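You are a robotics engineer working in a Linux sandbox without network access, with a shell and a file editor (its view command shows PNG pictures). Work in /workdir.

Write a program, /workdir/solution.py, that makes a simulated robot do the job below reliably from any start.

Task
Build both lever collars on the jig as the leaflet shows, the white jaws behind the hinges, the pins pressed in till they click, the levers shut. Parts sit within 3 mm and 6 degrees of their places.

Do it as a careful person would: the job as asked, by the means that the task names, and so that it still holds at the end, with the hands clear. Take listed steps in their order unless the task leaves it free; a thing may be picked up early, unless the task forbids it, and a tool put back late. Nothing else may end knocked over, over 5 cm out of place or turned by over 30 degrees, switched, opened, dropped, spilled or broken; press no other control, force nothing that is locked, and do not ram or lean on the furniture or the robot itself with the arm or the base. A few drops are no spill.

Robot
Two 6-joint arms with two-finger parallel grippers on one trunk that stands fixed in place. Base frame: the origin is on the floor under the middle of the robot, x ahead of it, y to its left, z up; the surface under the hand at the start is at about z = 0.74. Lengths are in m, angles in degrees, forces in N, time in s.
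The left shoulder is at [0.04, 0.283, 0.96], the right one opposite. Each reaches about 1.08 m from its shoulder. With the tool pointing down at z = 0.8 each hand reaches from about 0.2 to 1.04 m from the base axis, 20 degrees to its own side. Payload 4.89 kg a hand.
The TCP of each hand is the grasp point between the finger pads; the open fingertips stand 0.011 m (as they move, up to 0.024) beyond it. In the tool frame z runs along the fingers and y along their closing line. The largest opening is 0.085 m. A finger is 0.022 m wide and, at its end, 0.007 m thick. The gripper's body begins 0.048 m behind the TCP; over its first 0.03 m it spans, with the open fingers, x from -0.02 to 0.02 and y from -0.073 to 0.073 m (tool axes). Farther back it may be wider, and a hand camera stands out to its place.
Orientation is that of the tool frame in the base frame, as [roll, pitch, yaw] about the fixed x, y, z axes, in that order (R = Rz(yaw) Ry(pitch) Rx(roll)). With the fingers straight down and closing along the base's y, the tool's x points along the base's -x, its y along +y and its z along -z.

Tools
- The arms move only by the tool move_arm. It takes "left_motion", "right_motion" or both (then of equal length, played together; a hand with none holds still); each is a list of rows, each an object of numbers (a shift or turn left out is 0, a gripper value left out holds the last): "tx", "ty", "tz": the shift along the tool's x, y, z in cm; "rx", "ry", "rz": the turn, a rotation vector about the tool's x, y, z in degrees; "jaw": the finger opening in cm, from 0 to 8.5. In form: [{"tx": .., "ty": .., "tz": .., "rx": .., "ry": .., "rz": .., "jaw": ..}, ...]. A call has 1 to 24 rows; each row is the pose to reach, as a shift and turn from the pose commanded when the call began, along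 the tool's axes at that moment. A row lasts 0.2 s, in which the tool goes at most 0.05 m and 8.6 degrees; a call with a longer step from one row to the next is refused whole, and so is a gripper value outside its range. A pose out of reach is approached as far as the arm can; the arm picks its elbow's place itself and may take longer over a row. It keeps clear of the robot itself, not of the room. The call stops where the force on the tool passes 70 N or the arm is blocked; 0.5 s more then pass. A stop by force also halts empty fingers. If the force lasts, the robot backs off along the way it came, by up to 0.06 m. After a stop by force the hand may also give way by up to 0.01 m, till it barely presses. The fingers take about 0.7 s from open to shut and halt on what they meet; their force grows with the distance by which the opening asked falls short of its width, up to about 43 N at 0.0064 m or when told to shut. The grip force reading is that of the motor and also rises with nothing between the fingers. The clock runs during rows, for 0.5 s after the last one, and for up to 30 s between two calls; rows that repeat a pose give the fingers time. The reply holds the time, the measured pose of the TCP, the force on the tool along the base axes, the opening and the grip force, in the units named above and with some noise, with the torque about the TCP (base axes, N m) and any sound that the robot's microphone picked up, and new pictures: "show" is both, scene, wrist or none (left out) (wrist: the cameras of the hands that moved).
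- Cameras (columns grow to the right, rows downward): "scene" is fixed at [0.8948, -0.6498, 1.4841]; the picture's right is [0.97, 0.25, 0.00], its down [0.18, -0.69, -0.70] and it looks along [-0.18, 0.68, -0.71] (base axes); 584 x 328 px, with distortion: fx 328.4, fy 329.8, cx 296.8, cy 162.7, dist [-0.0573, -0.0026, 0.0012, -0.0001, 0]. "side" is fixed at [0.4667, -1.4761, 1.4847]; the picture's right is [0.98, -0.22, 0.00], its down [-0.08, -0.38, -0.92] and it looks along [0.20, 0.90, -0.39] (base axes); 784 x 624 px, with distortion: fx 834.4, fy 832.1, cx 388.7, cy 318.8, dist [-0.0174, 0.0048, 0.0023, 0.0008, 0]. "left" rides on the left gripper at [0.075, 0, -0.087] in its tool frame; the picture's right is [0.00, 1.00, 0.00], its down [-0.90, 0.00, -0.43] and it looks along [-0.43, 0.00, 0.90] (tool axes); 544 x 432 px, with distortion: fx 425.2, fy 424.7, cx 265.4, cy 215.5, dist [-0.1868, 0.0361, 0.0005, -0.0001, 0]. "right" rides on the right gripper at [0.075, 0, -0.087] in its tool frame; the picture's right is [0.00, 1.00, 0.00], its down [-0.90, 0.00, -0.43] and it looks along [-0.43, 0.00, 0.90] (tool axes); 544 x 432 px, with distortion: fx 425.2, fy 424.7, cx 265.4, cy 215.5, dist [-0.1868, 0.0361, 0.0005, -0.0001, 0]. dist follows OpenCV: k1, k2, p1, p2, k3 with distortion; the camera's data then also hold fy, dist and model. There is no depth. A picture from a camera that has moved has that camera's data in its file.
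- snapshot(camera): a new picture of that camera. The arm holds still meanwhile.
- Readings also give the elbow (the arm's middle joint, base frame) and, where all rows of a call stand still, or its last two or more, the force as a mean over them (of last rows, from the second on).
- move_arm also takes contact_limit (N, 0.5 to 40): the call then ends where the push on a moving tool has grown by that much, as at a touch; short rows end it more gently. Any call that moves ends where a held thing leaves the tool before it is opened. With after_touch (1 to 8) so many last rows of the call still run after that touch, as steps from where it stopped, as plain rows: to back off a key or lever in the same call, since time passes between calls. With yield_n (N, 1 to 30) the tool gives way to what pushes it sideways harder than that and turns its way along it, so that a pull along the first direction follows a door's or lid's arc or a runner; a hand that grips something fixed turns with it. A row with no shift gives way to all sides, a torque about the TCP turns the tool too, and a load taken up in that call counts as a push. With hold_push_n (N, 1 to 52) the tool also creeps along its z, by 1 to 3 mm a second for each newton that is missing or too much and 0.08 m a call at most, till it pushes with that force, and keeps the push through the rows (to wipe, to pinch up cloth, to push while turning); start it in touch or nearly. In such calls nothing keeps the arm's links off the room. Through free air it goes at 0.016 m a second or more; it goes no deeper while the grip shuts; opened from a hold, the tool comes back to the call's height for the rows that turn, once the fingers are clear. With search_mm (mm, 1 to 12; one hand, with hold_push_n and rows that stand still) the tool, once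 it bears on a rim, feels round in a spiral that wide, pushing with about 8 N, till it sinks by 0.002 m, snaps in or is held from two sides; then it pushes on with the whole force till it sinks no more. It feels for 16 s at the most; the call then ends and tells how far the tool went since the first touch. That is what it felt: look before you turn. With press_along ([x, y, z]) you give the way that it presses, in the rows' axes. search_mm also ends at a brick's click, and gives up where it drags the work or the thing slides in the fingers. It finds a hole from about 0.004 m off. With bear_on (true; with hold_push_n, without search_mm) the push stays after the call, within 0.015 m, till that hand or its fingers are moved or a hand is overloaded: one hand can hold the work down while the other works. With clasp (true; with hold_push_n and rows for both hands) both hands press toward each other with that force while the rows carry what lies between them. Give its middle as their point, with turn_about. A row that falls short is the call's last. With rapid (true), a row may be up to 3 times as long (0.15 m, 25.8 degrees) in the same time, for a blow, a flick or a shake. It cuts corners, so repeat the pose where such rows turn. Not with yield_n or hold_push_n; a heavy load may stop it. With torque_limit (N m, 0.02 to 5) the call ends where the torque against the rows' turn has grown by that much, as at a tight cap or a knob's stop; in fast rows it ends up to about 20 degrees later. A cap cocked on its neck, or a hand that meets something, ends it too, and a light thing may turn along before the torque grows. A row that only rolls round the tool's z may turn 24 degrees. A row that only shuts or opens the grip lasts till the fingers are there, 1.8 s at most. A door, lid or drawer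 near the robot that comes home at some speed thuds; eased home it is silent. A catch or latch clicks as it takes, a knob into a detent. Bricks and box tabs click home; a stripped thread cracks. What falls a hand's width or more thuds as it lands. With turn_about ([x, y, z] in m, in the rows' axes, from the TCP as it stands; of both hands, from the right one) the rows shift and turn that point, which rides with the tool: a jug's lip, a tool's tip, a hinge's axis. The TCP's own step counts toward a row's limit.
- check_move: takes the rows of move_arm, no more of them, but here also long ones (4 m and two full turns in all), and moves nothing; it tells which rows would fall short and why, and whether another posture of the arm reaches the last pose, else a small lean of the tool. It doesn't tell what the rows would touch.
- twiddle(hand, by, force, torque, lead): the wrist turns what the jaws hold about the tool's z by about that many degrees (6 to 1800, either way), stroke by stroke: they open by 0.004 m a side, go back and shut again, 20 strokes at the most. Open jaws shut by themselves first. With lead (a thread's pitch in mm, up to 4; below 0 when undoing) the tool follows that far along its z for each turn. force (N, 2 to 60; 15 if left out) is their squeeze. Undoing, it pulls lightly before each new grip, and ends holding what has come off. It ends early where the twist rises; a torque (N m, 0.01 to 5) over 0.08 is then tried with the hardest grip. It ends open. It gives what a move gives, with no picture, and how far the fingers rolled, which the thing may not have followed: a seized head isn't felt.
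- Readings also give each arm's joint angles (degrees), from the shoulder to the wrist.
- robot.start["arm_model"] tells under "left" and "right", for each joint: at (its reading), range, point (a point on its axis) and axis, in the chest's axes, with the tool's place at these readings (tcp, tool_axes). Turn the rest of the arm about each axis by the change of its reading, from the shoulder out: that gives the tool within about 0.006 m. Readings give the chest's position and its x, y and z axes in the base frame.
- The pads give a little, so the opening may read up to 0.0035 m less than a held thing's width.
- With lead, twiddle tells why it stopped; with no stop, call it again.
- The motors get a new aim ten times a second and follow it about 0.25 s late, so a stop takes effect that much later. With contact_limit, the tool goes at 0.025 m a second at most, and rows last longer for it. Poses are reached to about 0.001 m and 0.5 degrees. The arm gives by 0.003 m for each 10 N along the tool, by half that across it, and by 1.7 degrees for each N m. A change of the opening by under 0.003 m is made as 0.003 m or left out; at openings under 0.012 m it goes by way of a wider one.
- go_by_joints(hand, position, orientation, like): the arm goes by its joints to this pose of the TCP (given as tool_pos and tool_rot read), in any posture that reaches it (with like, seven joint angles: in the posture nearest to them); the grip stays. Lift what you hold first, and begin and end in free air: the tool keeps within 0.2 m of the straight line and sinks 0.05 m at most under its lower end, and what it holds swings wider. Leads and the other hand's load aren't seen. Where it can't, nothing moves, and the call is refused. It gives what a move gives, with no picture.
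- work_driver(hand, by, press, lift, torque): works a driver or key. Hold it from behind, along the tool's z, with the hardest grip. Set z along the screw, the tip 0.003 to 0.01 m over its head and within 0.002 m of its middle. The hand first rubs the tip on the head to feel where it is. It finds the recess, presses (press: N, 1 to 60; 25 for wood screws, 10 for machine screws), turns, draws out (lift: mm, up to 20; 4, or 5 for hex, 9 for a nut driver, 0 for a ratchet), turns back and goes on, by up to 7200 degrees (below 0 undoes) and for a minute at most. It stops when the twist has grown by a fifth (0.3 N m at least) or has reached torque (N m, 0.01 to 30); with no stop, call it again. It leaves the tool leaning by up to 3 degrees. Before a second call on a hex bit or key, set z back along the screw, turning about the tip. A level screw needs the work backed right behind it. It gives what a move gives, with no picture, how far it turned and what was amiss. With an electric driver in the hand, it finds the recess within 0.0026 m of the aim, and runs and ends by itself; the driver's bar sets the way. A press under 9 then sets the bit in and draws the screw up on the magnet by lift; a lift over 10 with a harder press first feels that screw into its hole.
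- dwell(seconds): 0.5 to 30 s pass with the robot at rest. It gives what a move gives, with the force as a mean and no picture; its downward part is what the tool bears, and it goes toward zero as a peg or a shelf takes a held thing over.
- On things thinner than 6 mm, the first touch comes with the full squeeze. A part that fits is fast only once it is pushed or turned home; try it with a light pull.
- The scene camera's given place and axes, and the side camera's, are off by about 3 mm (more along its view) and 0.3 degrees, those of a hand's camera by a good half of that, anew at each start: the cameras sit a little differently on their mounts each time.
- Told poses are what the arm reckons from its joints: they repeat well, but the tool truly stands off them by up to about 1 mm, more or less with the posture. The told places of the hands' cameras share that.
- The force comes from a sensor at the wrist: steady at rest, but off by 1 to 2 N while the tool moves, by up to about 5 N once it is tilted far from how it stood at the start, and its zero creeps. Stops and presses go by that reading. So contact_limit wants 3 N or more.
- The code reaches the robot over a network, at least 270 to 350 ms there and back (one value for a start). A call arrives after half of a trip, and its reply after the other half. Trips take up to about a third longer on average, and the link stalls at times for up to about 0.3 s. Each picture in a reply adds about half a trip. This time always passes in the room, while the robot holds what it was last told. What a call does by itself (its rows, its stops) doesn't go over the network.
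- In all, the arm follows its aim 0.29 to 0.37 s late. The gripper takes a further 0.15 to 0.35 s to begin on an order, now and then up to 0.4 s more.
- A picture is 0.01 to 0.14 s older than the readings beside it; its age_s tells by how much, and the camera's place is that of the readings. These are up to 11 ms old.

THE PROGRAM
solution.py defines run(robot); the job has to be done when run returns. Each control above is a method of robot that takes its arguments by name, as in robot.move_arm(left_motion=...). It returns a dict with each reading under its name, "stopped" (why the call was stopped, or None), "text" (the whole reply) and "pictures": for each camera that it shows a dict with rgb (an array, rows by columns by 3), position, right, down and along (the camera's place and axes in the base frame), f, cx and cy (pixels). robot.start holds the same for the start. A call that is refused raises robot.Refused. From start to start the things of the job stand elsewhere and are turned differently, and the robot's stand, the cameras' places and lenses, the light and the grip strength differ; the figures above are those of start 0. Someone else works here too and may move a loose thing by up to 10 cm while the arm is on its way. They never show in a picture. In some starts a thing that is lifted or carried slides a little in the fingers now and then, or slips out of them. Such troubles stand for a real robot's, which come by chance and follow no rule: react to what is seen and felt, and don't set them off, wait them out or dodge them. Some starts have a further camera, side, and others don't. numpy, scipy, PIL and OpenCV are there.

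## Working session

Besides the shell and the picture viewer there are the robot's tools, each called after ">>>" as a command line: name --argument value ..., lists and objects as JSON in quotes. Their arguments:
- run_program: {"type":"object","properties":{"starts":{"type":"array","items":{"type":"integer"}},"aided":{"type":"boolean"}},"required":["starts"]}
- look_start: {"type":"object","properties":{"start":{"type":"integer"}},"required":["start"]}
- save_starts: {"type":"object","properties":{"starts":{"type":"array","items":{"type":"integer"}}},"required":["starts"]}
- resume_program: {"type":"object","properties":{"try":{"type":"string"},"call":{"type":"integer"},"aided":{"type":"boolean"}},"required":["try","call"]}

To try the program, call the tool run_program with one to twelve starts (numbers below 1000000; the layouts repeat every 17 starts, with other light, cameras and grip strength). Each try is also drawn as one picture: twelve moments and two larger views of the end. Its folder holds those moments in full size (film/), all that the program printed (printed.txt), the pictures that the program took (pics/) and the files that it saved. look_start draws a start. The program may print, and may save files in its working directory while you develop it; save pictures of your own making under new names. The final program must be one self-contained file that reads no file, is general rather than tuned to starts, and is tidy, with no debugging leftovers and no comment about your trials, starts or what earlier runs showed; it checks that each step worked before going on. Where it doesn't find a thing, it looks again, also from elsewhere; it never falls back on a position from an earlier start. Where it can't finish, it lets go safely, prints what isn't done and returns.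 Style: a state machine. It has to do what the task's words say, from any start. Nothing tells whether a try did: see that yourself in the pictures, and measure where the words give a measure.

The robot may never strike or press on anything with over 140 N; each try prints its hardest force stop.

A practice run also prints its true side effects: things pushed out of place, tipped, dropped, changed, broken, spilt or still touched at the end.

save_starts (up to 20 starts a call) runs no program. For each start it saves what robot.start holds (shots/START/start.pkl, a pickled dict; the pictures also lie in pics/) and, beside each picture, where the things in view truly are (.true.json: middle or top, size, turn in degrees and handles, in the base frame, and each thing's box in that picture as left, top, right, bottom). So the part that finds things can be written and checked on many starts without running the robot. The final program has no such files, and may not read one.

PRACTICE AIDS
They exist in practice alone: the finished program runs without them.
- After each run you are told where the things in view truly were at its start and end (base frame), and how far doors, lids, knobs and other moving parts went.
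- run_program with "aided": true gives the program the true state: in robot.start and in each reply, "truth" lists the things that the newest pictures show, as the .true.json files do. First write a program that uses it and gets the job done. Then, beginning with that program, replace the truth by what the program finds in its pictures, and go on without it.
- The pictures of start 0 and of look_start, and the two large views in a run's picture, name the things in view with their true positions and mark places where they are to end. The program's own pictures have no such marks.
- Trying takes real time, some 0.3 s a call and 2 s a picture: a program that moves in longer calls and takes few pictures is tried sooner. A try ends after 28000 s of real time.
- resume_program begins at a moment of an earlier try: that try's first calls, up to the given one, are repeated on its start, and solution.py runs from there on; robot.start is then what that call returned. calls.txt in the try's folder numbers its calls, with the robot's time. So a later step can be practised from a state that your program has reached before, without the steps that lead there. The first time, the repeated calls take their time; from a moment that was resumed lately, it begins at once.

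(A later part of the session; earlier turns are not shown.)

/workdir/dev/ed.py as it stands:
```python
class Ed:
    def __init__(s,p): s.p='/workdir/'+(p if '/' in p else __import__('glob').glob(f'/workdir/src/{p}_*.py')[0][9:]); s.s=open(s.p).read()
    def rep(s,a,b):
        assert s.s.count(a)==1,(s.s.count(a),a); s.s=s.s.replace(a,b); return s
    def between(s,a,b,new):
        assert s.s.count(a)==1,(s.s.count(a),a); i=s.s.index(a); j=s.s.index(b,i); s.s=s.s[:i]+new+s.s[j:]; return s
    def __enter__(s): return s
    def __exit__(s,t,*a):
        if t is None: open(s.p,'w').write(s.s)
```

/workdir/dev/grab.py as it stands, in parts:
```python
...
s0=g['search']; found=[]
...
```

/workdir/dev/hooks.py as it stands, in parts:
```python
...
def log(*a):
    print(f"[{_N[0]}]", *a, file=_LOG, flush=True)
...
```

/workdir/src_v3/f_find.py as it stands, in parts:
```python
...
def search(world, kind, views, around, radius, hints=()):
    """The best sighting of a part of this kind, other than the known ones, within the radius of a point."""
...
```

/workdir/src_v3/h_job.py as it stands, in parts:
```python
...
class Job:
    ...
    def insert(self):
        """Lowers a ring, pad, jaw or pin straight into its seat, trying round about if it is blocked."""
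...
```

```bash
cd /workdir && cat dev/grab.py dev/replay.py dev/t15.py dev/t16.py | cut -c1-200; ls v/held
```

```text
"""grab.py run : replays a run with its own solution and pickles the state at each refresh_held"""
import sys, os; os.environ['OMP_NUM_THREADS']=os.environ['OPENBLAS_NUM_THREADS']='1'
sys.path.insert(0,'dev')
import replay, pickle, cv2; cv2.setNumThreads(1)
run=sys.argv[1]; D=replay.rundir(run); os.makedirs(f'v/replay/{run}',exist_ok=True)
g={'_OUT':f'v/replay/{run}'}; exec(compile(open(D+'/solution.py').read(),'s','exec'),g)
out=[]; J=g['Job']; f=J.refresh_held
def rh(self,view):
    p=self.held
    out.append(dict(run=run,n=g['_N'][0],kind=p.kind.name,at=p.at,tool=self.hand.tool,picked=self.picked_at,grip=p.kind.grips.index(self.leg.grip),
        others=[(t.kind.name,t.at) for t in self.world.things(p)]))
    return f(self,view)
J.refresh_held=rh
H=g['Hand']; v0=H.view
def view(self,p):
    v=v0(self,p); v.n=g['_N'][0]; return v
H.view=view
s0=g['search']; found=[]
def search(world,kind,views,around,radius):
    s=s0(world,kind,views,around,radius)
    found.append(dict(run=run,ns=[v.n for v in views],kind=kind.name,around=around,radius=radius,jig=world.jig.at,board=world.board.at,
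        parts=[(t.kind.name,t.at,t.known,bool(t.base)) for t in world.parts],result=s and (s.at,s.belief)))
    return s
g['search']=search
try: J(replay.Robot(D,10**6)).run()
except BaseException as e: print(run,repr(e)[:80])
pickle.dump(out,open(f'v/held/{run}.pk','wb')); pickle.dump(found,open(f'v/held/{run}.search','wb')); print(run,len(out),len(found))
"""replay.py run [upto]: runs the current source on the recorded replies of a run (offline); logs go to v/replay/."""
import sys, os; sys.path.insert(0, 'dev')
from lib import *
class Done(BaseException): pass
def rundir(r):
    return glob.glob(f'runs/{r}')[0] if '_' in r else sorted(glob.glob(f'runs/{int(r):03d}_*'))[0]
def replies(D):
    out = []
    with open(D + '/replies.pk', 'rb') as f:
        while True:
            try: out.append(pickle.load(f))
            except EOFError: return out
import functools
@functools.lru_cache(None)
def numbering(D):
    calls = [n for n, (c, a, r) in enumerate(replies(D)) if r['pictures']]
    files = sorted({int(os.path.basename(f).split('_')[0]) for f in glob.glob(D + '/pics/*.png')})
    return dict(zip(calls, files))
def with_pictures(D, n, r):
    r = dict(r); r['pictures'] = {k: dict(p, rgb=cv2.imread(f'{D}/pics/{numbering(D)[n]:03d}_{k}.png')[..., ::-1].copy()) for k, p in r['pictures'].items()}
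    return r
def mounts(D):
    import re
    l = [l for l in open(D + '/log.txt') if 'mounts' in l][-1]
    return dict(zip(('left', 'right'), (np.array(x.split(), float) for x in re.findall(r'\[([^\]]*)\]', l)[1:])))
@functools.lru_cache(8)
def cached(D): return replies(D)
def view_at(g, run, n):
    D = rundir(run); R = cached(D); r = with_pictures(D, n, R[n][2]); name = list(r['pictures'])[0]
    class Rb: start = {**R[0][2], **r}
    h = g['Hand'](g['Link'](Rb), name); h.mount = mounts(D)[name]
    v = h.view(r['pictures'][name]); v.truth = r.get('truth', []); v.n = n
    return v
class Robot:
    class Refused(Exception): pass
    def __init__(self, D, upto):
        self.D, self.R, self.n, self.upto = D, replies(D), 0, upto
        self.start = with_pictures(D, 0, self.R[0][2])
    def move_arm(self, **a):
        self.n += 1
        if self.n >= len(self.R) or self.n > self.upto: raise Done('end')
        c, b, r = self.R[self.n]
        if set(a) != set(b): raise Done(f'diverged at {self.n}')
        return with_pictures(self.D, self.n, r)
def replay(run, upto=10 ** 6, own=False):
    D = rundir(run); os.makedirs('v/replay', exist_ok=True); os.environ['KEEP'] = '1'
    g = {'_OUT': 'v/replay'}
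    for m in ([D + '/solution.py'] if own else SRC + ['dev/hooks.py']): exec(compile(open(m).read(), m, 'exec'), g)
    try: g['Job'](Robot(D, upto)).run()
    except Done as e: print(e)
    return g
if __name__ == '__main__':
    g = replay(sys.argv[1], int(sys.argv[2]) if len(sys.argv) > 2 else 10 ** 6)
"""in-hand fit experiments"""
import sys; sys.path.insert(0,'dev')
from lib import *
import replay
g=load(*SRC); globals().update(g)
np.set_printoptions(precision=1,suppress=True,linewidth=200)
K={k.name:k for k in (RING,LEVER,PIN,PAD,JAW,JIG,BOARD)}
NAMES=dict(ring="collar ring", lever="cam lever", pad="rubber pad", jaw="clamp jaw", pin="hinge pin")
def truth(view,kind,at):
    m=apply(at,kind.middle); T=[t for t in view.truth if t['name']==NAMES[kind.name] and 'size' in t]
    if not T: return None
    t=min(T,key=lambda t:np.linalg.norm(np.array(t['centre'])*1000-m)); return m-np.array(t['centre'])*1000,wrap(heading(at[:3,0])-t['yaw']),angle_between(at[:3,2],Z),t['tilt']
def cases(name):
    for f in sorted(glob.glob('v/held/*.pk')):
        last=-99
        for c in pickle.load(open(f,'rb')):
            if c['kind']==name:
                if c['n']-last>8:
                    c['view']=replay.view_at(g,c['run'],c['n']); c['things']=[Part(K[k],at) for k,at in c['others']]; yield c
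                last=c['n']
if __name__=='__main__':
  for c in cases('lever'):
    if c['grip']: continue
    closing=c['tool'][:3,1]; level=unit(cross(closing,Z)); axes=np.c_[level,cross(Z,level),Z]
    t=truth(c['view'],LEVER,c['at']); print(c['run'],c['n'],'prior err',t[0]@axes,'true tilt',t[3])
    for spread in ((2.5,0.3,0.8,0.2,2.5,1),(2.5,0.3,0.3,0.2,2.5,1),):
      for start in (0,):
        s=Sighting(LEVER,c['at'],[c['view']],c['things'],spread,reaches=(14,9,6,3,2),axes=axes); t=truth(c['view'],LEVER,s.at)
        print(f'      b{s.belief:.2f} v{s.fit.v} err{t[0]@axes} yaw {t[1]:.1f} tilt {t[2]:.1f} doubt {s.fit.doubt[4]:.1f}')
"""search regression: t16.py kinds [runs...]"""
import os; os.environ['OMP_NUM_THREADS']=os.environ['OPENBLAS_NUM_THREADS']='1'
exec(open('dev/t15.py').read().split("def cases")[0]); cv2.setNumThreads(1)
def build(c):
    W=World(c['jig']); W.jig.at=c['jig']; W.board.at=c['board']
    for k,at,known,based in c['parts']:
        p=Part(K[k],at,known); W.parts.append(p)
        if based: p.ride(W.jig)
    return W,[replay.view_at(g,c['run'],n) for n in c['ns']]
def tell(views,kind,r):
    if not r: return 'None'
    ts=[t for t in (truth(v,kind,r[0]) for v in views) if t]
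    if not ts: return f'b{r[1]:.2f} no truth'
    t=min(ts,key=lambda t:np.linalg.norm(t[0])); return f'b{r[1]:.2f} e{np.linalg.norm(t[0]):.1f} t{t[2]:.0f}/{t[3]}'
if __name__=='__main__':
  for f in sorted(glob.glob('v/held/*.search')):
    if len(sys.argv)>2 and not any(a in f for a in sys.argv[2:]): continue
    for c in pickle.load(open(f,'rb')):
        if c['kind'] not in sys.argv[1].split(','): continue
        W,views=build(c); kind=K[c['kind']]; t0=time.process_time()
        s=search(W,kind,views,c['around'],c['radius'])
        print(c['run'][4:],c['ns'][-1],c['kind'],f"r{c['radius']:.0f}",'old',tell(views,kind,c['result']),'| new',tell(views,kind,s and (s.at,s.belief)),f'{time.process_time()-t0:.0f}s',flush=True)
015_start35.pk
015_start35.search
015_start38.pk
015_start38.search
015_start44.pk
015_start44.search
015_start47.pk
015_start47.search
016_start53.pk
016_start53.search
016_start56.pk
016_start56.search
016_start57.pk
016_start57.search
016_start58.pk
016_start58.search
016_start59.pk
016_start59.search
016_start60.pk
016_start60.search
016_start62.pk
016_start62.search
016_start63.pk
016_start63.search
016_start65.pk
016_start65.search
016_start66.pk
016_start66.search
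016_start67.pk
016_start67.search
log
```

```bash
cd /workdir && for s in 72 74 75 77 79 83 84; do echo "== $s"; awk '/## step: pin/{p=1} /## step: shut/{p=0} p' runs/019_start$s/log.txt | awk '/leg /{l=$0} /> insert/{print l; q=1; n=0} /> (check|recover)/{if(q) print "   attempts", n-1; q=0} q&&/feel .* err/{n++; if(n==1) print} q&&/sight (pin\*|ring)/{if(n==1) print}' | cut -c1-140; done; for sc in 79:349 84:345 84:445; do s=${sc%:*}; c=${sc#*:}; echo "== $sc"; grep -E "^\[($((c-5))|$((c-4))|$((c-3))|$((c-2))|$((c-1))|$c)\]" runs/019_start$s/trace.txt | cut -c1-150; done
```

```text
== 72
[325]   leg right cost 1.5 grip 0 part [ 815.3 -340.4  752.2] y0.1 t0.0 lean 0 roll 34 via None cpu 0.4
[339]     feel True err [-10.9   0.4  34.6  -0.2   0.2   0.1] F[0.  0.3 0.5]
[341]     sight ring b0.72 e0.83 c0.93 n427 d[ 0.1  0.2  0.2 -0. ] T:[-0.2 -0.1  0.7] yaw -0.1 tilt 0/0
[341]     sight pin* b0.61 e0.70 c0.94 n48 d[ 0.2 -0.7  0.   0. ] T:[ 0.  -0.4  0.2] yaw -59.9 tilt 0/1
   attempts 1
[353]   leg right cost 9.5 grip 0 part [ 838.3 -277.8  755.4] y-153.3 t84.3 lean 30 roll -151 via None cpu 0.1
[368]     feel True err [-11.    0.2  34.6   0.2   0.4   0.2] F[1.  3.  2.5]
[370]     sight ring b0.77 e0.84 c0.96 n544 d[-0.9  2.3 -0.2  0.3] T:[-0.7  0.1  0.3] yaw 0.1 tilt 0/0
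[370]     sight pin* b0.23 e0.36 c0.79 n91 d[-1.3  2.4 -0.1  0. ] T:[-0.2  2.3  0.8] yaw -163.5 tilt 0/4
   attempts 11
== 74
[330]   leg right cost 1.5 grip 0 part [ 814.5 -220.9  752.9] y0.0 t0.0 lean 0 roll 25 via None cpu 0.4
[344]     feel True err [-10.2  -0.   35.1  -0.1  -0.1   0. ] F[-0.2  0.1  1.6]
[346]     sight ring b0.77 e0.85 c0.96 n407 d[ 0.1  1.4 -0.1 -0.1] T:[0.5 0.6 0.7] yaw 0.1 tilt 0/0
[346]     sight pin* b0.60 e0.74 c0.90 n46 d[ 0.  -0.4  0.  -0. ] T:[-0.1  0.4  1.3] yaw -60.7 tilt 0/0
   attempts 1
[357]   leg right cost 10.7 grip 0 part [ 837.1 -297.3  755.1] y123.1 t84.3 lean 22 roll 116 via None cpu 1.7
[372]     feel True err [-11.1   0.5  33.8   0.1   0.2   0.3] F[1.4 0.2 1.4]
[374]     sight ring b0.81 e0.91 c0.95 n492 d[ 0.3 -0.7 -0.2  0.1] T:[-0.5  0.6  0.5] yaw 0.3 tilt 0/0
[374]     sight pin* b0.37 e0.55 c0.82 n80 d[-0.6 -0.  -0.1  0. ] T:[0.7 0.5 0.6] yaw 176.0 tilt 1/2
   attempts 2
== 75
[409]   leg right cost 1.5 grip 0 part [ 864.7 -291.   752.7] y0.1 t0.0 lean 0 roll 30 via None cpu 0.3
[424]     feel True err [-10.3   0.3  35.    0.1   0.   -0.1] F[ 0.2 -0.6  0.2]
[426]     sight ring b0.79 e0.86 c0.96 n437 d[-0.  -0.1  0.5 -0. ] T:[-0.4  0.5  1.2] yaw -0.0 tilt 0/0
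[426]     sight pin* b0.53 e0.66 c0.89 n55 d[ 0.1 -0.5  0.  -0. ] T:[-0.3  0.5  0.9] yaw -59.9 tilt 0/0
   attempts 1
[457]   leg right cost 7.0 grip 0 part [ 921.5 -170.   755.1] y120.6 t84.3 lean 30 roll 105 via None cpu 0.1
[470]     feel True err [-10.9  -0.3  33.8  -0.1  -0.    0. ] F[ 0.8 -2.3  0.3]
[472]     sight ring b0.82 e0.93 c0.94 n433 d[ 0.  -0.  -0.3  0.1] T:[-0.6 -0.7  0.4] yaw -0.2 tilt 0/0
[472]     sight pin* b0.30 e0.71 c0.65 n89 d[-2.2 -1.3 -0.2 -0. ] T:[-2.9 -1.3  1. ] yaw -171.2 tilt 1/0
   attempts 1
== 77
[312]   leg right cost 1.5 grip 0 part [ 813.7 -340.9  752.4] y-0.0 t0.0 lean 0 roll 34 via None cpu 0.4
[326]     feel True err [-10.7  -0.4  34.   -0.    0.1  -0.3] F[-1.2  0.   2.5]
[328]     sight ring b0.70 e0.80 c0.94 n314 d[ 0.1 -1.2 -1.6 -0. ] T:[-0.5 -0.2 -0.2] yaw 0.0 tilt 0/0
[328]     sight pin* b0.53 e0.61 c0.93 n55 d[-0.1  0.4 -0.  -0. ] T:[-0.2  1.   1.4] yaw -60.3 tilt 0/1
   attempts 1
[357]   leg right cost 7.0 grip 0 part [ 879.4 -211.4  754.9] y151.1 t84.3 lean 38 roll 144 via None cpu 0.1
[369]     feel True err [-10.2  -0.3  32.1  -0.1  -0.    0.1] F[-0.4  0.7  0.9]
[371]     sight ring b0.85 e0.89 c0.98 n384 d[ 0.1  0.2 -1.7  0.2] T:[-0.  -1.1 -0.4] yaw 0.3 tilt 0/0
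[371]     sight pin* b0.34 e0.61 c0.75 n71 d[-2.4 -1.1 -0.   0. ] T:[-3.2 -2.6  1.3] yaw 167.2 tilt 1/1
   attempts 12
[434]   leg right cost 7.3 grip 0 part [ 879.1 -213.4  754.5] y145.9 t84.3 lean 38 roll 138 via None cpu 0.1
[448]     feel True err [-10.8  -0.3  31.8  -0.1   0.2  -0. ] F[0.7 1.5 1. ]
[450]     sight ring b0.84 e0.88 c0.98 n322 d[ 1.  -1.  -1.8  0.1] T:[-0.  -1.1 -0.4] yaw 0.3 tilt 0/0
[450]     sight pin* b0.32 e0.65 c0.70 n70 d[-2.1 -1.4 -0.   0. ] T:[-3.1 -2.2  0.9] yaw 167.2 tilt 1/1
   attempts 7
== 79
[312]   leg right cost 1.5 grip 0 part [ 813.2 -220.9  752. ] y-0.1 t0.0 lean 0 roll 25 via None cpu 0.4
[325]     feel True err [-10.9  -0.   34.4  -0.1   0.3   0.2] F[ 0.6 -1.4  0.7]
[327]     sight ring b0.77 e0.86 c0.95 n421 d[ 0.2  0.2 -0.3 -0.1] T:[-0.7 -0.1  0.1] yaw 0.2 tilt 0/0
[327]     sight pin* b0.56 e0.71 c0.89 n52 d[-0.2 -0.5  0.  -0. ] T:[-0.8  0.   0.7] yaw -59.9 tilt 0/0
   attempts 1
[377]   leg right cost 6.9 grip 0 part [ 870.2 -133.1  754.5] y-119.3 t84.3 lean 38 roll -124 via None cpu 0.1
[389]     feel True err [-11.    0.5  33.9  -0.    0.3   0.1] F[-2.5  3.3  2.3]
[391]     sight ring b0.84 e0.92 c0.96 n421 d[ 0.   0.3 -0.9 -0. ] T:[-1.3 -0.9 -0.5] yaw -0.5 tilt 0/0
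[391]     sight pin* b0.34 e0.64 c0.72 n81 d[-2.2 -0.9 -0.1  0. ] T:[-4.3 -1.8  0.3] yaw -163.6 tilt 2/1
   attempts 2
== 83
[322]   leg right cost 1.0 grip 0 part [ 865.  -340.   751.3] y0.0 t0.0 lean 0 roll 34 via None cpu 0.4
[334]     feel True err [-10.6   0.1  33.6  -0.   -0.   -0.2] F[-1.2  0.2  1.6]
[336]     sight ring b0.72 e0.84 c0.92 n412 d[ 0.1  0.3  0.1 -0. ] T:[-0.4 -0.2  0.6] yaw -0.3 tilt 0/0
[336]     sight pin* b0.56 e0.63 c0.94 n52 d[-0.1  0.1 -0.  -0. ] T:[-0.5  0.2  0.8] yaw -60.0 tilt 0/1
   attempts 1
[370]   leg right cost 6.3 grip 0 part [ 922.1 -181.3  754.9] y-120.1 t84.3 lean 38 roll -121 via None cpu 0.1
[384]     feel True err [-10.7  -0.2  33.4   0.1   0.1  -0.1] F[-1.1  0.2 -0.8]
[386]     sight ring b0.78 e0.84 c0.96 n436 d[ 0.1  0.2 -0.3 -0.1] T:[ 0.2 -0.1  0.2] yaw 0.1 tilt 0/0
[386]     sight pin* b0.34 e0.70 c0.69 n75 d[-1.9 -0.9 -0.1  0. ] T:[-2.5 -0.8  0.5] yaw -168.9 tilt 1/0
   attempts 1
== 84
[333]   leg right cost 8.7 grip 0 part [ 777.4 -301.2  754.7] y87.8 t84.3 lean 22 roll 78 via None cpu 3.9
   attempts -1
[378]   leg right cost 6.9 grip 0 part [820.8 -63.1 754.4] y-116.2 t84.3 lean 38 roll -126 via None cpu 0.2
[391]     feel True err [-11.    0.3  34.8  -0.    0.4   0.1] F[0.2 0.  2.5]
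[393]     sight ring b0.75 e0.86 c0.93 n442 d[0.1 0.1 0.8 0. ] T:[-0.   1.   0.5] yaw -0.4 tilt 0/0
[393]     sight pin* b0.31 e0.69 c0.67 n76 d[ 0.7 -0.7  0.   0. ] T:[ 2.  -0.2 -0.5] yaw -146.2 tilt 1/2
   attempts 5
[436]   leg right cost 6.9 grip 0 part [ 830.1 -161.8  754.5] y149.4 t84.3 lean 38 roll 137 via None cpu 0.1
   attempts -1
[457]   leg right cost 7.8 grip 0 part [ 785.7 -151.6  755.6] y127.3 t84.3 lean 22 roll 109 via None cpu 0.1
[472]     feel True err [-10.7  -0.2  35.5  -0.    0.3   0. ] F[-0.5 -0.4  2. ]
[474]     sight ring b0.75 e0.83 c0.95 n462 d[ 1.4 -0.8  0.7  0.6] T:[-0.8  0.8  0.4] yaw -0.2 tilt 0/0
[474]     sight pin* b0.27 e0.62 c0.65 n83 d[-0.6  0.9  0.1 -0. ] T:[-1.   1.  -0.5] yaw 149.8 tilt 1/1
   attempts 1
== 79:349
[344] t821.5 r1 p[ 794.6 -267.3  826.4] r[179.9, -0.5, 160.3] F[0.5, 0.0, -0.3] w14.0   
[345] t823.9 r7 p[ 794.8 -267.3  793.1] r[179.9, -0.5, 160.3] F[0.2, -0.1, -0.1] w14.0 {'contact_limit': 5}  
[346] t827.5 r13 p[ 794.1 -268.3  775.3] r[179.9, -0.5, 160.3] F[-0.1, -0.8, 0.1] w14.0 {'contact_limit': 4.0} STOP stopped in row 13 (right hand): th
[347] t828.9 r1 p[ 794.1 -268.3  775.4] r[179.9, -0.5, 160.3] F[0.3, -0.9, -0.7] w14.0   
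[348] t830.4 r1 p[ 794.3 -267.9  775.4] r[179.9, -0.5, 160.3] F[0.5, -0.6, -0.4] w5.0   
[349] t832.0 r3 p[ 793.7 -267.7  827.7] r[179.9, -0.5, 160.3] F[0.4, -0.3, -0.6] w0.0  STOP stopped in row 3 (right hand): the held thing left the too
== 84:345
[340] t876.7 r13 p[ 779.8 -258.4  778.5] r[-179.8, -22.4, -94.9] F[-0.3, -1.9, 1.5] w20.4 {'contact_limit': 4.0} STOP stopped in row 13 (right hand): 
[341] t878.0 r1 p[ 779.  -258.9  778.5] r[-179.7, -22.4, -94.9] F[0.4, -1.8, 0.7] w20.4   
[342] t879.8 r1 p[ 779.2 -258.8  778.8] r[-179.7, -22.4, -94.9] F[0.3, -1.7, 0.7] w12.0   
[343] t881.7 r4 p[ 779.  -258.6  873.6] r[-179.7, -22.4, -94.9] F[0.9, -1.5, -0.3] w12.0   
[344] t885.6 r14 p[ 740.  -167.7  873.2] r[-163.4, 43.0, -131.0] F[-0.3, 0.1, -0.1] w12.0   
[345] t888.1 r14 p[729.3 -51.8 873.6] r[179.6, 61.8, -149.8] F[0.2, 0.7, -0.1] w0.0  STOP stopped in row 8 (right hand): the held thing left the tool;
== 84:445
[440] t1136.9 r7 p[ 792.8 -137.3  794.7] r[-179.9, -38.2, -35.8] F[0.2, -0.6, 1.3] w20.4 {'contact_limit': 5}  
[441] t1140.7 r13 p[ 793.1 -137.2  777.7] r[-179.9, -38.2, -35.8] F[0.1, -1.1, 2.1] w20.4 {'contact_limit': 4.0} STOP stopped in row 13 (right hand): 
[442] t1141.9 r1 p[ 793.1 -137.1  777.7] r[-179.9, -38.1, -35.8] F[-0.3, -0.9, 1.6] w20.4   
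[443] t1143.6 r1 p[ 791.9 -137.4  778.2] r[-179.9, -38.1, -35.8] F[-0.3, -0.7, 2.0] w12.0   
[444] t1145.6 r4 p[ 792.3 -137.3  865.4] r[-179.9, -38.1, -35.8] F[0.5, 0.0, 0.6] w12.0   
[445] t1148.4 r13 p[ 716.  -138.5  865.5] r[-146.0, -7.8, -84.9] F[0.4, -0.1, 0.7] w0.0  STOP stopped in row 10 (right hand): the held thing left the 
```

```bash
cd /workdir && cat > dev/slides.py <<'EOF'
"""per start: slides in the fingers (prior error vs truth at the first in-hand sighting of each carry), and pin carries"""
import re,sys,glob,numpy as np
for d in sorted(sum((glob.glob(f'runs/{a}*') for a in sys.argv[1:]),[])):
    out=[];pins=[];first=False;leg=None;n=0
    for l in open(d+'/log.txt'):
        if '  leg ' in l: leg=l
        if '> pick' in l: first=True;n+=1
        m=re.search(r'\[(\d+)\] +sight (\w+)\* .* d\[([^\]]*)\] T:\[([^\]]*)\]',l)
        if m and first:
            first=False; e=np.array(m[4].split(),float)-np.array(m[3].split(),float)[:3]
            if m[2]!='pin' and (e[2]>2.3 or np.hypot(*e[:2])>2.6): out.append(f'{m[2]}@{m[1]}{np.round(e,1)}')
            if m[2]=='pin' and 't84' in leg: pins.append('g'+leg.split('grip ')[1][0]+'ok')
        m=re.search(r'\[(\d+)\].*the (\w+) has left',l)
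        if m:
            out.append(f'OUT:{m[2]}@{m[1]}')
            if m[2]=='pin': pins.append('g'+leg.split('grip ')[1][0]+'OUT')
    print(d[5:],n,' '.join(out),'|',' '.join(pins))
EOF
python dev/slides.py 015 016 017 019
```

```text
015_start34 14  | 
015_start35 14  | 
015_start38 14  | g0ok
015_start41 11 ring@87[-0.2  0.1  3.8] | 
015_start44 16  | g0ok
015_start47 16  | 
015_start48 12 jaw@133[0.3 0.9 3.3] pad@226[0.4 1.  2.5] | 
015_start50 13  | g0ok
016_start53 15  | 
016_start54 14  | 
016_start56 15  | 
016_start57 14  | g0ok
016_start58 20 OUT:pad@234 OUT:pad@302 OUT:lever@400 | g1ok g0ok
016_start59 14  | 
016_start60 15 lever@285[ 0.3 -3.9  1.6] OUT:pin@358 | g1OUT
016_start62 16 OUT:pin@350 | g1OUT g1ok g0ok
016_start63 15  | g0ok
016_start65 19 OUT:ring@61 OUT:ring@95 lever@406[ 0.4 -2.8  1.3] | 
016_start66 17 jaw@123[-0.2  0.2  4.3] pad@170[ 0.2 -0.3  3.3] OUT:pad@191 pad@214[0.  0.5 3.2] | g0ok g0ok
016_start67 18 OUT:ring@85 pad@171[ 0.  -0.5  2.9] OUT:pad@262 lever@356[ 0.7 -4.   1.8] | g0ok g0ok g0ok
017_start80 16 pad@157[0.2 0.  3.8] pad@251[-0.4 -0.3  2.4] | g0ok
019_start68 15  | 
019_start72 14  | g0ok
019_start73 15 ring@64[ 0.4 -0.1  3.7] | 
019_start74 14  | g0ok
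019_start75 17  | g1ok g0ok
019_start77 16 pad@192[-0.8 -0.3  3.1] | g1ok g0ok g0ok
019_start78 0  | 
019_start79 16 ring@77[-0.7 -1.3  6.7] pad@144[-1.2 -0.9  3. ] OUT:pin@349 | g1OUT g1ok g0ok
019_start81 16  | 
019_start82 18  | 
019_start83 15  | g0ok g0ok
019_start84 18 ring@89[-0.1  0.3  4.5] OUT:pin@345 OUT:pin@445 | g0OUT g1ok g0ok g1ok g0OUT g0ok
```

```bash
cd /workdir && python - <<'EOF'
import sys; sys.path.insert(0,'/workdir/dev')
from ed import Ed
with Ed('dev/grab.py') as e:
    e.rep("def search(world,kind,views,around,radius):\n    s=s0(world,kind,views,around,radius)","def search(world,kind,views,around,radius,*hints):\n    s=s0(world,kind,views,around,radius,*hints)")
    e.rep("around=around,radius=radius,","around=around,radius=radius,hints=hints[0] if hints else (),")
    e.rep("grip=p.kind.grips.index(self.leg.grip),","grip=p.kind.grips.index(self.leg.grip),via=self.leg.via is not None,seat=self.step.seat,")
with Ed('dev/t16.py') as e:
    e.rep("c['around'],c['radius'])\n        print","c['around'],c['radius'],c.get('hints',()))\n        print")
EOF
(echo 77 79 75 72 74 83 84 78 81 82 | tr ' ' '\n' | xargs -P2 -I{} python dev/grab.py 019_start{} > v/held/log 2>&1 &) ; cat dev/lib.py | head -60
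```

```text
import pickle, glob, sys, json, time
import cv2, numpy as np
def load(*mods):
    g = {}
    for m in mods:
        exec(compile(open(m).read(), m, 'exec'), g)
    return g
def draw(fit, k, sc=2, crop=True, gamma=0.7, pad=25):
    view = fit.scenes(fit.v)[k][0]
    im = cv2.resize((255 * (view.rgb[..., ::-1] / 255) ** gamma).astype('u1'), None, fx=sc, fy=sc, interpolation=cv2.INTER_CUBIC)
    i = 0; allp = []
    S = fit.scenes(fit.v)
    for kk, n, e in fit.edges:
        a = fit.agree[i:i + len(e.pixels)]; i += len(e.pixels)
        if kk != k or not len(a): continue
        uv = view.project(e.points(S[k][2][n]), S[k][1]); allp.append(uv)
        for p, q, t in zip(uv, a, e.trust):
            c = (0, 255, 0) if q > 0.4 else (0, 0, 255) if t > 0.4 else (255, 128, 0)
            cv2.circle(im, tuple(np.round(((p + .5) * sc - .5) * 16).astype(int)), 14, c, -1, cv2.LINE_AA, 4)
    if crop and allp:
        p = np.concatenate(allp); a = np.maximum(p.min(0) - pad, 0).astype(int) * sc; b = (p.max(0) + pad).astype(int) * sc
        im = im[a[1]:b[1], a[0]:b[0]]
    return im
def sheet(out, ims, cols):
    h = max(i.shape[0] for i in ims); w = max(i.shape[1] for i in ims)
    ims = [cv2.copyMakeBorder(i, 0, h - i.shape[0], 0, w - i.shape[1], 0) for i in ims]
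    while len(ims) % cols: ims.append(ims[0] * 0)
    cv2.imwrite(out, np.vstack([np.hstack(ims[i:i + cols]) for i in range(0, len(ims), cols)]))
SRC = sorted(glob.glob('src/[a-z]_*.py'))
def tags(run):
    out = []
    for l in open(f'{run}/log.txt'):
        w = l.split()
        if len(w) > 2 and w[0].startswith('['):
            out.append((int(w[0][1:-1]), w[1], w[2], w[3:]))
    return out
def getview(g, run, n, name=None, mount=None):
    pics, R = pickle.load(open(f'{run}/c{n:03d}.pk', 'rb'))
    name = name or list(pics)[0]
    class Rb: start = R
    h = g['Hand'](g['Link'](Rb), name)
    if mount is not None: h.mount = mount
    v = h.view(pics[name]); v.truth = R.get('truth', []); v.n = n
    return v
RUNS = ['runs/011_start7'] + sorted(glob.glob('runs/012_*'))
def alltruth(run):
    out = {}
    for f in sorted(glob.glob(f'{run}/c*.pk')):
        for t in pickle.load(open(f, 'rb'))[1].get('truth', []):
            if 'size' in t: out[(t['name'], tuple(np.round(t['centre'], 2)))] = t
    return list(out.values())
def jigxy(run):
    return np.array([t for t in alltruth(run) if t['name'] == 'collar jig'][0]['centre'][:2]) * 1000
```

```bash
cd /workdir && echo "--- 82"; grep -E "^\[(2[6-9][0-9]|3[0-9][0-9])\]" runs/019_start82/log.txt | grep -E "##|leg |search|> (set_down|slide)|sight lever b" | cut -c1-170 | head -50; grep -E "^\[(3[0-9]|4[0-9]|5[0-9])\]" runs/019_start82/log.txt | grep -E "lever" | cut -c1-150 | head; echo "--- 77 jaw"; awk '/step: jaw in ring 1/{p=1} /step: jaw in ring 2/{p=0} p' runs/019_start77/log.txt | grep -vE "sight jig" | cut -c1-150
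```

```text
--- 82
[267] ## step: lever of ring 1
[267] ## trouble: no way to take the lever
[278]   search lever at [924.  263.5 744.9] cpu 2.3 None
[282]   search lever at [924.  263.5 751.3] cpu 2.3 b0.89 [921.9  32.9 751. ] y-18.7 t0.0 T:[-0.2 -1.1 -0.5] yaw 0.3 tilt 0/0
[288]   search lever at [915.8  60.9 763.5] cpu 2.7 b0.70 [921.7  33.3 751.3] y-18.5 t0.0 T:[-0.5 -0.8 -0.3] yaw 0.5 tilt 0/0
[288] ## step: lever of ring 1
[288]   leg left cost 13.3 grip 1 part [921.7  33.3 751.3] y-18.5 t0.0 lean 15 roll 132 via [827.5 107.7 750.8] y120.0 t0.0 cpu 6.4
[291]     sight lever b0.72 e0.81 c0.94 n154 d[ 0.1 -0.1  0.2 -0.2] T:[-0.3 -0.9 -0.1] yaw 0.3 tilt 0/0
[295] > set_down t713
[306]     sight lever b0.73 e0.84 c0.94 n141 d[-0.9  4.1 -5.1  2.1] T:[ 0.1 -0.6 -0.6] yaw -0.2 tilt 0/0
[306] ## step: lever of ring 1
[306]   leg right cost 4.2 grip 0 part [827.2 111.9 750.9] y121.8 t0.0 lean 10 roll -136 via None cpu 0.2
[310]     sight lever b0.69 e0.78 c0.94 n148 d[-0.4  0.5  0.3 -0.1] T:[-0.3 -0.1 -0.3] yaw -0.3 tilt 0/0
[314] > slide_in t758
[328]     sight lever b0.62 e0.70 c0.94 n103 d[-0.1 -0.3 -0.2 -0.3] T:[-0.8  0.2 -1.6] yaw -0.0 tilt 0/0
[328] ## step: lever of ring 2
[328]   leg left cost 37.7 grip 3 part [894.8 252.1 747. ] y178.6 t90.0 lean 0 roll -90 via [913.  124.7 758.7] y-32.0 t90.0 cpu 3.4
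[334]     sight lever b0.77 e0.78 c0.99 n211 d[ 0.1 -0.2  0.   0.1] T:[-0.2 -0.3 -0.4] yaw -0.2 tilt 90/90
[338] > set_down t810
[348]     sight lever b0.95 e0.95 c1.00 n212 d[-0.1 -0.1  0.1  0.4] T:[ 0.2 -0.8 -0.2] yaw 0.4 tilt 90/90
[348] ## step: lever of ring 2
[348]   leg left cost 23.6 grip 3 part [913.  124.8 759.3] y-31.6 t90.0 lean 45 roll -103 via [810.3 123.2 750.8] y120.0 t0.0 cpu 3.1
[351]     sight lever b0.71 e0.74 c0.98 n209 d[-0.3 -0.8  0.1 -0.1] T:[-0.2 -1.6  0.1] yaw 0.3 tilt 90/90
[355] > set_down t851
[365]     sight lever b0.91 e0.92 c1.00 n242 d[ 1.4 -0.4 -0.5 -1.4] T:[-0.7  0.1  0.2] yaw -0.2 tilt 0/0
[365] ## step: lever of ring 2
[365]   leg right cost 4.0 grip 0 part [811.8 122.8 751.8] y118.8 t0.0 lean 10 roll -141 via None cpu 0.1
[371]     sight lever b0.66 e0.81 c0.91 n150 d[ 0.3 -0.2  0.  -0.1] T:[-0.4 -0.1  0.3] yaw -0.3 tilt 0/0
[376] ## trouble: the fingers missed the lever
[384]   search lever at [797.6  97.9 764.3] cpu 3.6 None
[388]   search lever at [797.6  97.9 751.3] cpu 9.4 b0.75 [817.4  71.3 751.6] y129.7 t0.0 T:[-1.1  0.3  0.1] yaw -0.3 tilt 0/0
[394]   search lever at [807.9  44.3 764.1] cpu 2.9 b0.73 [817.3  71.4 751.6] y129.7 t0.0 T:[-1.2  0.3  0.1] yaw -0.3 tilt 0/0
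[394] ## step: lever of ring 2
[394]   leg right cost 6.4 grip 0 part [817.3  71.4 751.6] y129.7 t0.0 lean 0 roll -127 via None cpu 0.1
[397]     sight lever b0.53 e0.66 c0.90 n182 d[ 0.3  0.4 -0.  -0.2] T:[-1.   0.7  0.1] yaw -0.5 tilt 0/0
[32]   search lever at [850.3 194.9 763.8] cpu 55.9 b0.74 [895.3 252.2 746.3] y178.6 t90.0 T:[ 0.3 -0.  -1.1] yaw -0.4 tilt 90/90
[32]   search lever at [850.3 194.9 763.8] cpu 57.5 b0.74 [895.3 252.2 746.3] y178.6 t90.0 T:[ 0.3 -0.  -1.1] yaw -0.4 tilt 90/90
[32]    lever False [895.3 252.2 746.3] y178.6 t90.0
[32]    lever False [895.3 252.2 746.3] y178.6 t90.0
[38]   search lever at [924.3 264.  744.9] cpu 4.3 b0.66 [895.1 251.8 746.4] y178.6 t90.0 T:[-0.  -0.5 -1.1] yaw -0.4 tilt 90/90
[44]   search lever at [924.3 264.  744.9] cpu 2.5 b0.59 [894.8 252.1 747. ] y178.6 t90.0 T:[-0.3 -0.1 -0.4] yaw -0.4 tilt 90/90
--- 77 jaw
[84] ## step: jaw in ring 1
[84] > plan t262
[84]   leg right cost 1.4 grip 0 part [ 678.9 -239.8  752.1] y0.3 t0.0 lean 0 roll -94 via None cpu 0.2
[84] > approach t262
[88]     sight jaw b0.71 e0.88 c0.90 n50 d[ 0.1 -0.3  0.1 -0.7] T:[-0.  -0.1  0.7] yaw -0.4 tilt 0/0
[88]     sight jaw b0.56 e0.68 c0.91 n50 d[  0.1   0.6   0.1 179.2] T:[0.  0.8 0.7] yaw 179.5 tilt 0/0
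[88] > pick t272
[92] > insert t281
[97]     sight ring b0.74 e0.81 c0.96 n400 d[-0.3 -0.6 -1.3  0.1] T:[ 0.1 -0.9  0. ] yaw -0.1 tilt 0/0
[97]     sight jaw* b0.91 e0.92 c0.99 n35 d[ 0.1 -0.2 -0.3  0. ] T:[ 0.4 -1.  -0.1] yaw 0.4 tilt 0/1
[97]     sight jaw* b0.91 e0.92 c0.99 n35 d[ 0.1 -0.  -0.5 -0. ] T:[ 0.4 -0.8 -0.3] yaw 0.4 tilt 0/1
[97]     sight jaw* b0.48 e0.54 c0.95 n36 d[ 0.1  0.1 -6.1  0. ] T:[ 0.4 -0.7 -6. ] yaw 0.4 tilt 0/1
[99]     feel False err [ 0.  -0.2 17.2  0.  -0.3 -0.1] F[-0.5  0.3  1.7]
[100] > check t300
[102]     sight ring b0.80 e0.84 c0.97 n415 d[ 0.1  0.1 -1.4 -0. ] T:[-0.  -0.9 -0.1] yaw -0.1 tilt 0/0
[102]   measure jaw in ring 1: True err [ 0.  0.  0.  0.  0. -0.]
[102] > press t304
[106] > square t313
```

```bash
cd /workdir && wc -l src/*.py && ls v/held | head -100 && tail -5 v/held/log; ps aux | grep -c grab.py
```

```text
   209 src/a_geometry.py
   251 src/b_parts.py
   230 src/c_vision.py
   140 src/d_arm.py
    81 src/e_world.py
   258 src/f_find.py
   131 src/g_plan.py
   729 src/h_job.py
  2029 total
015_start35.pk
015_start35.search
015_start38.pk
015_start38.search
015_start44.pk
015_start44.search
015_start47.pk
015_start47.search
016_start53.pk
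016_start53.search
016_start56.pk
016_start56.search
016_start57.pk
016_start57.search
016_start58.pk
016_start58.search
016_start59.pk
016_start59.search
016_start60.pk
016_start60.search
016_start62.pk
016_start62.search
016_start63.pk
016_start63.search
016_start65.pk
016_start65.search
016_start66.pk
016_start66.search
016_start67.pk
016_start67.search
log
4
```

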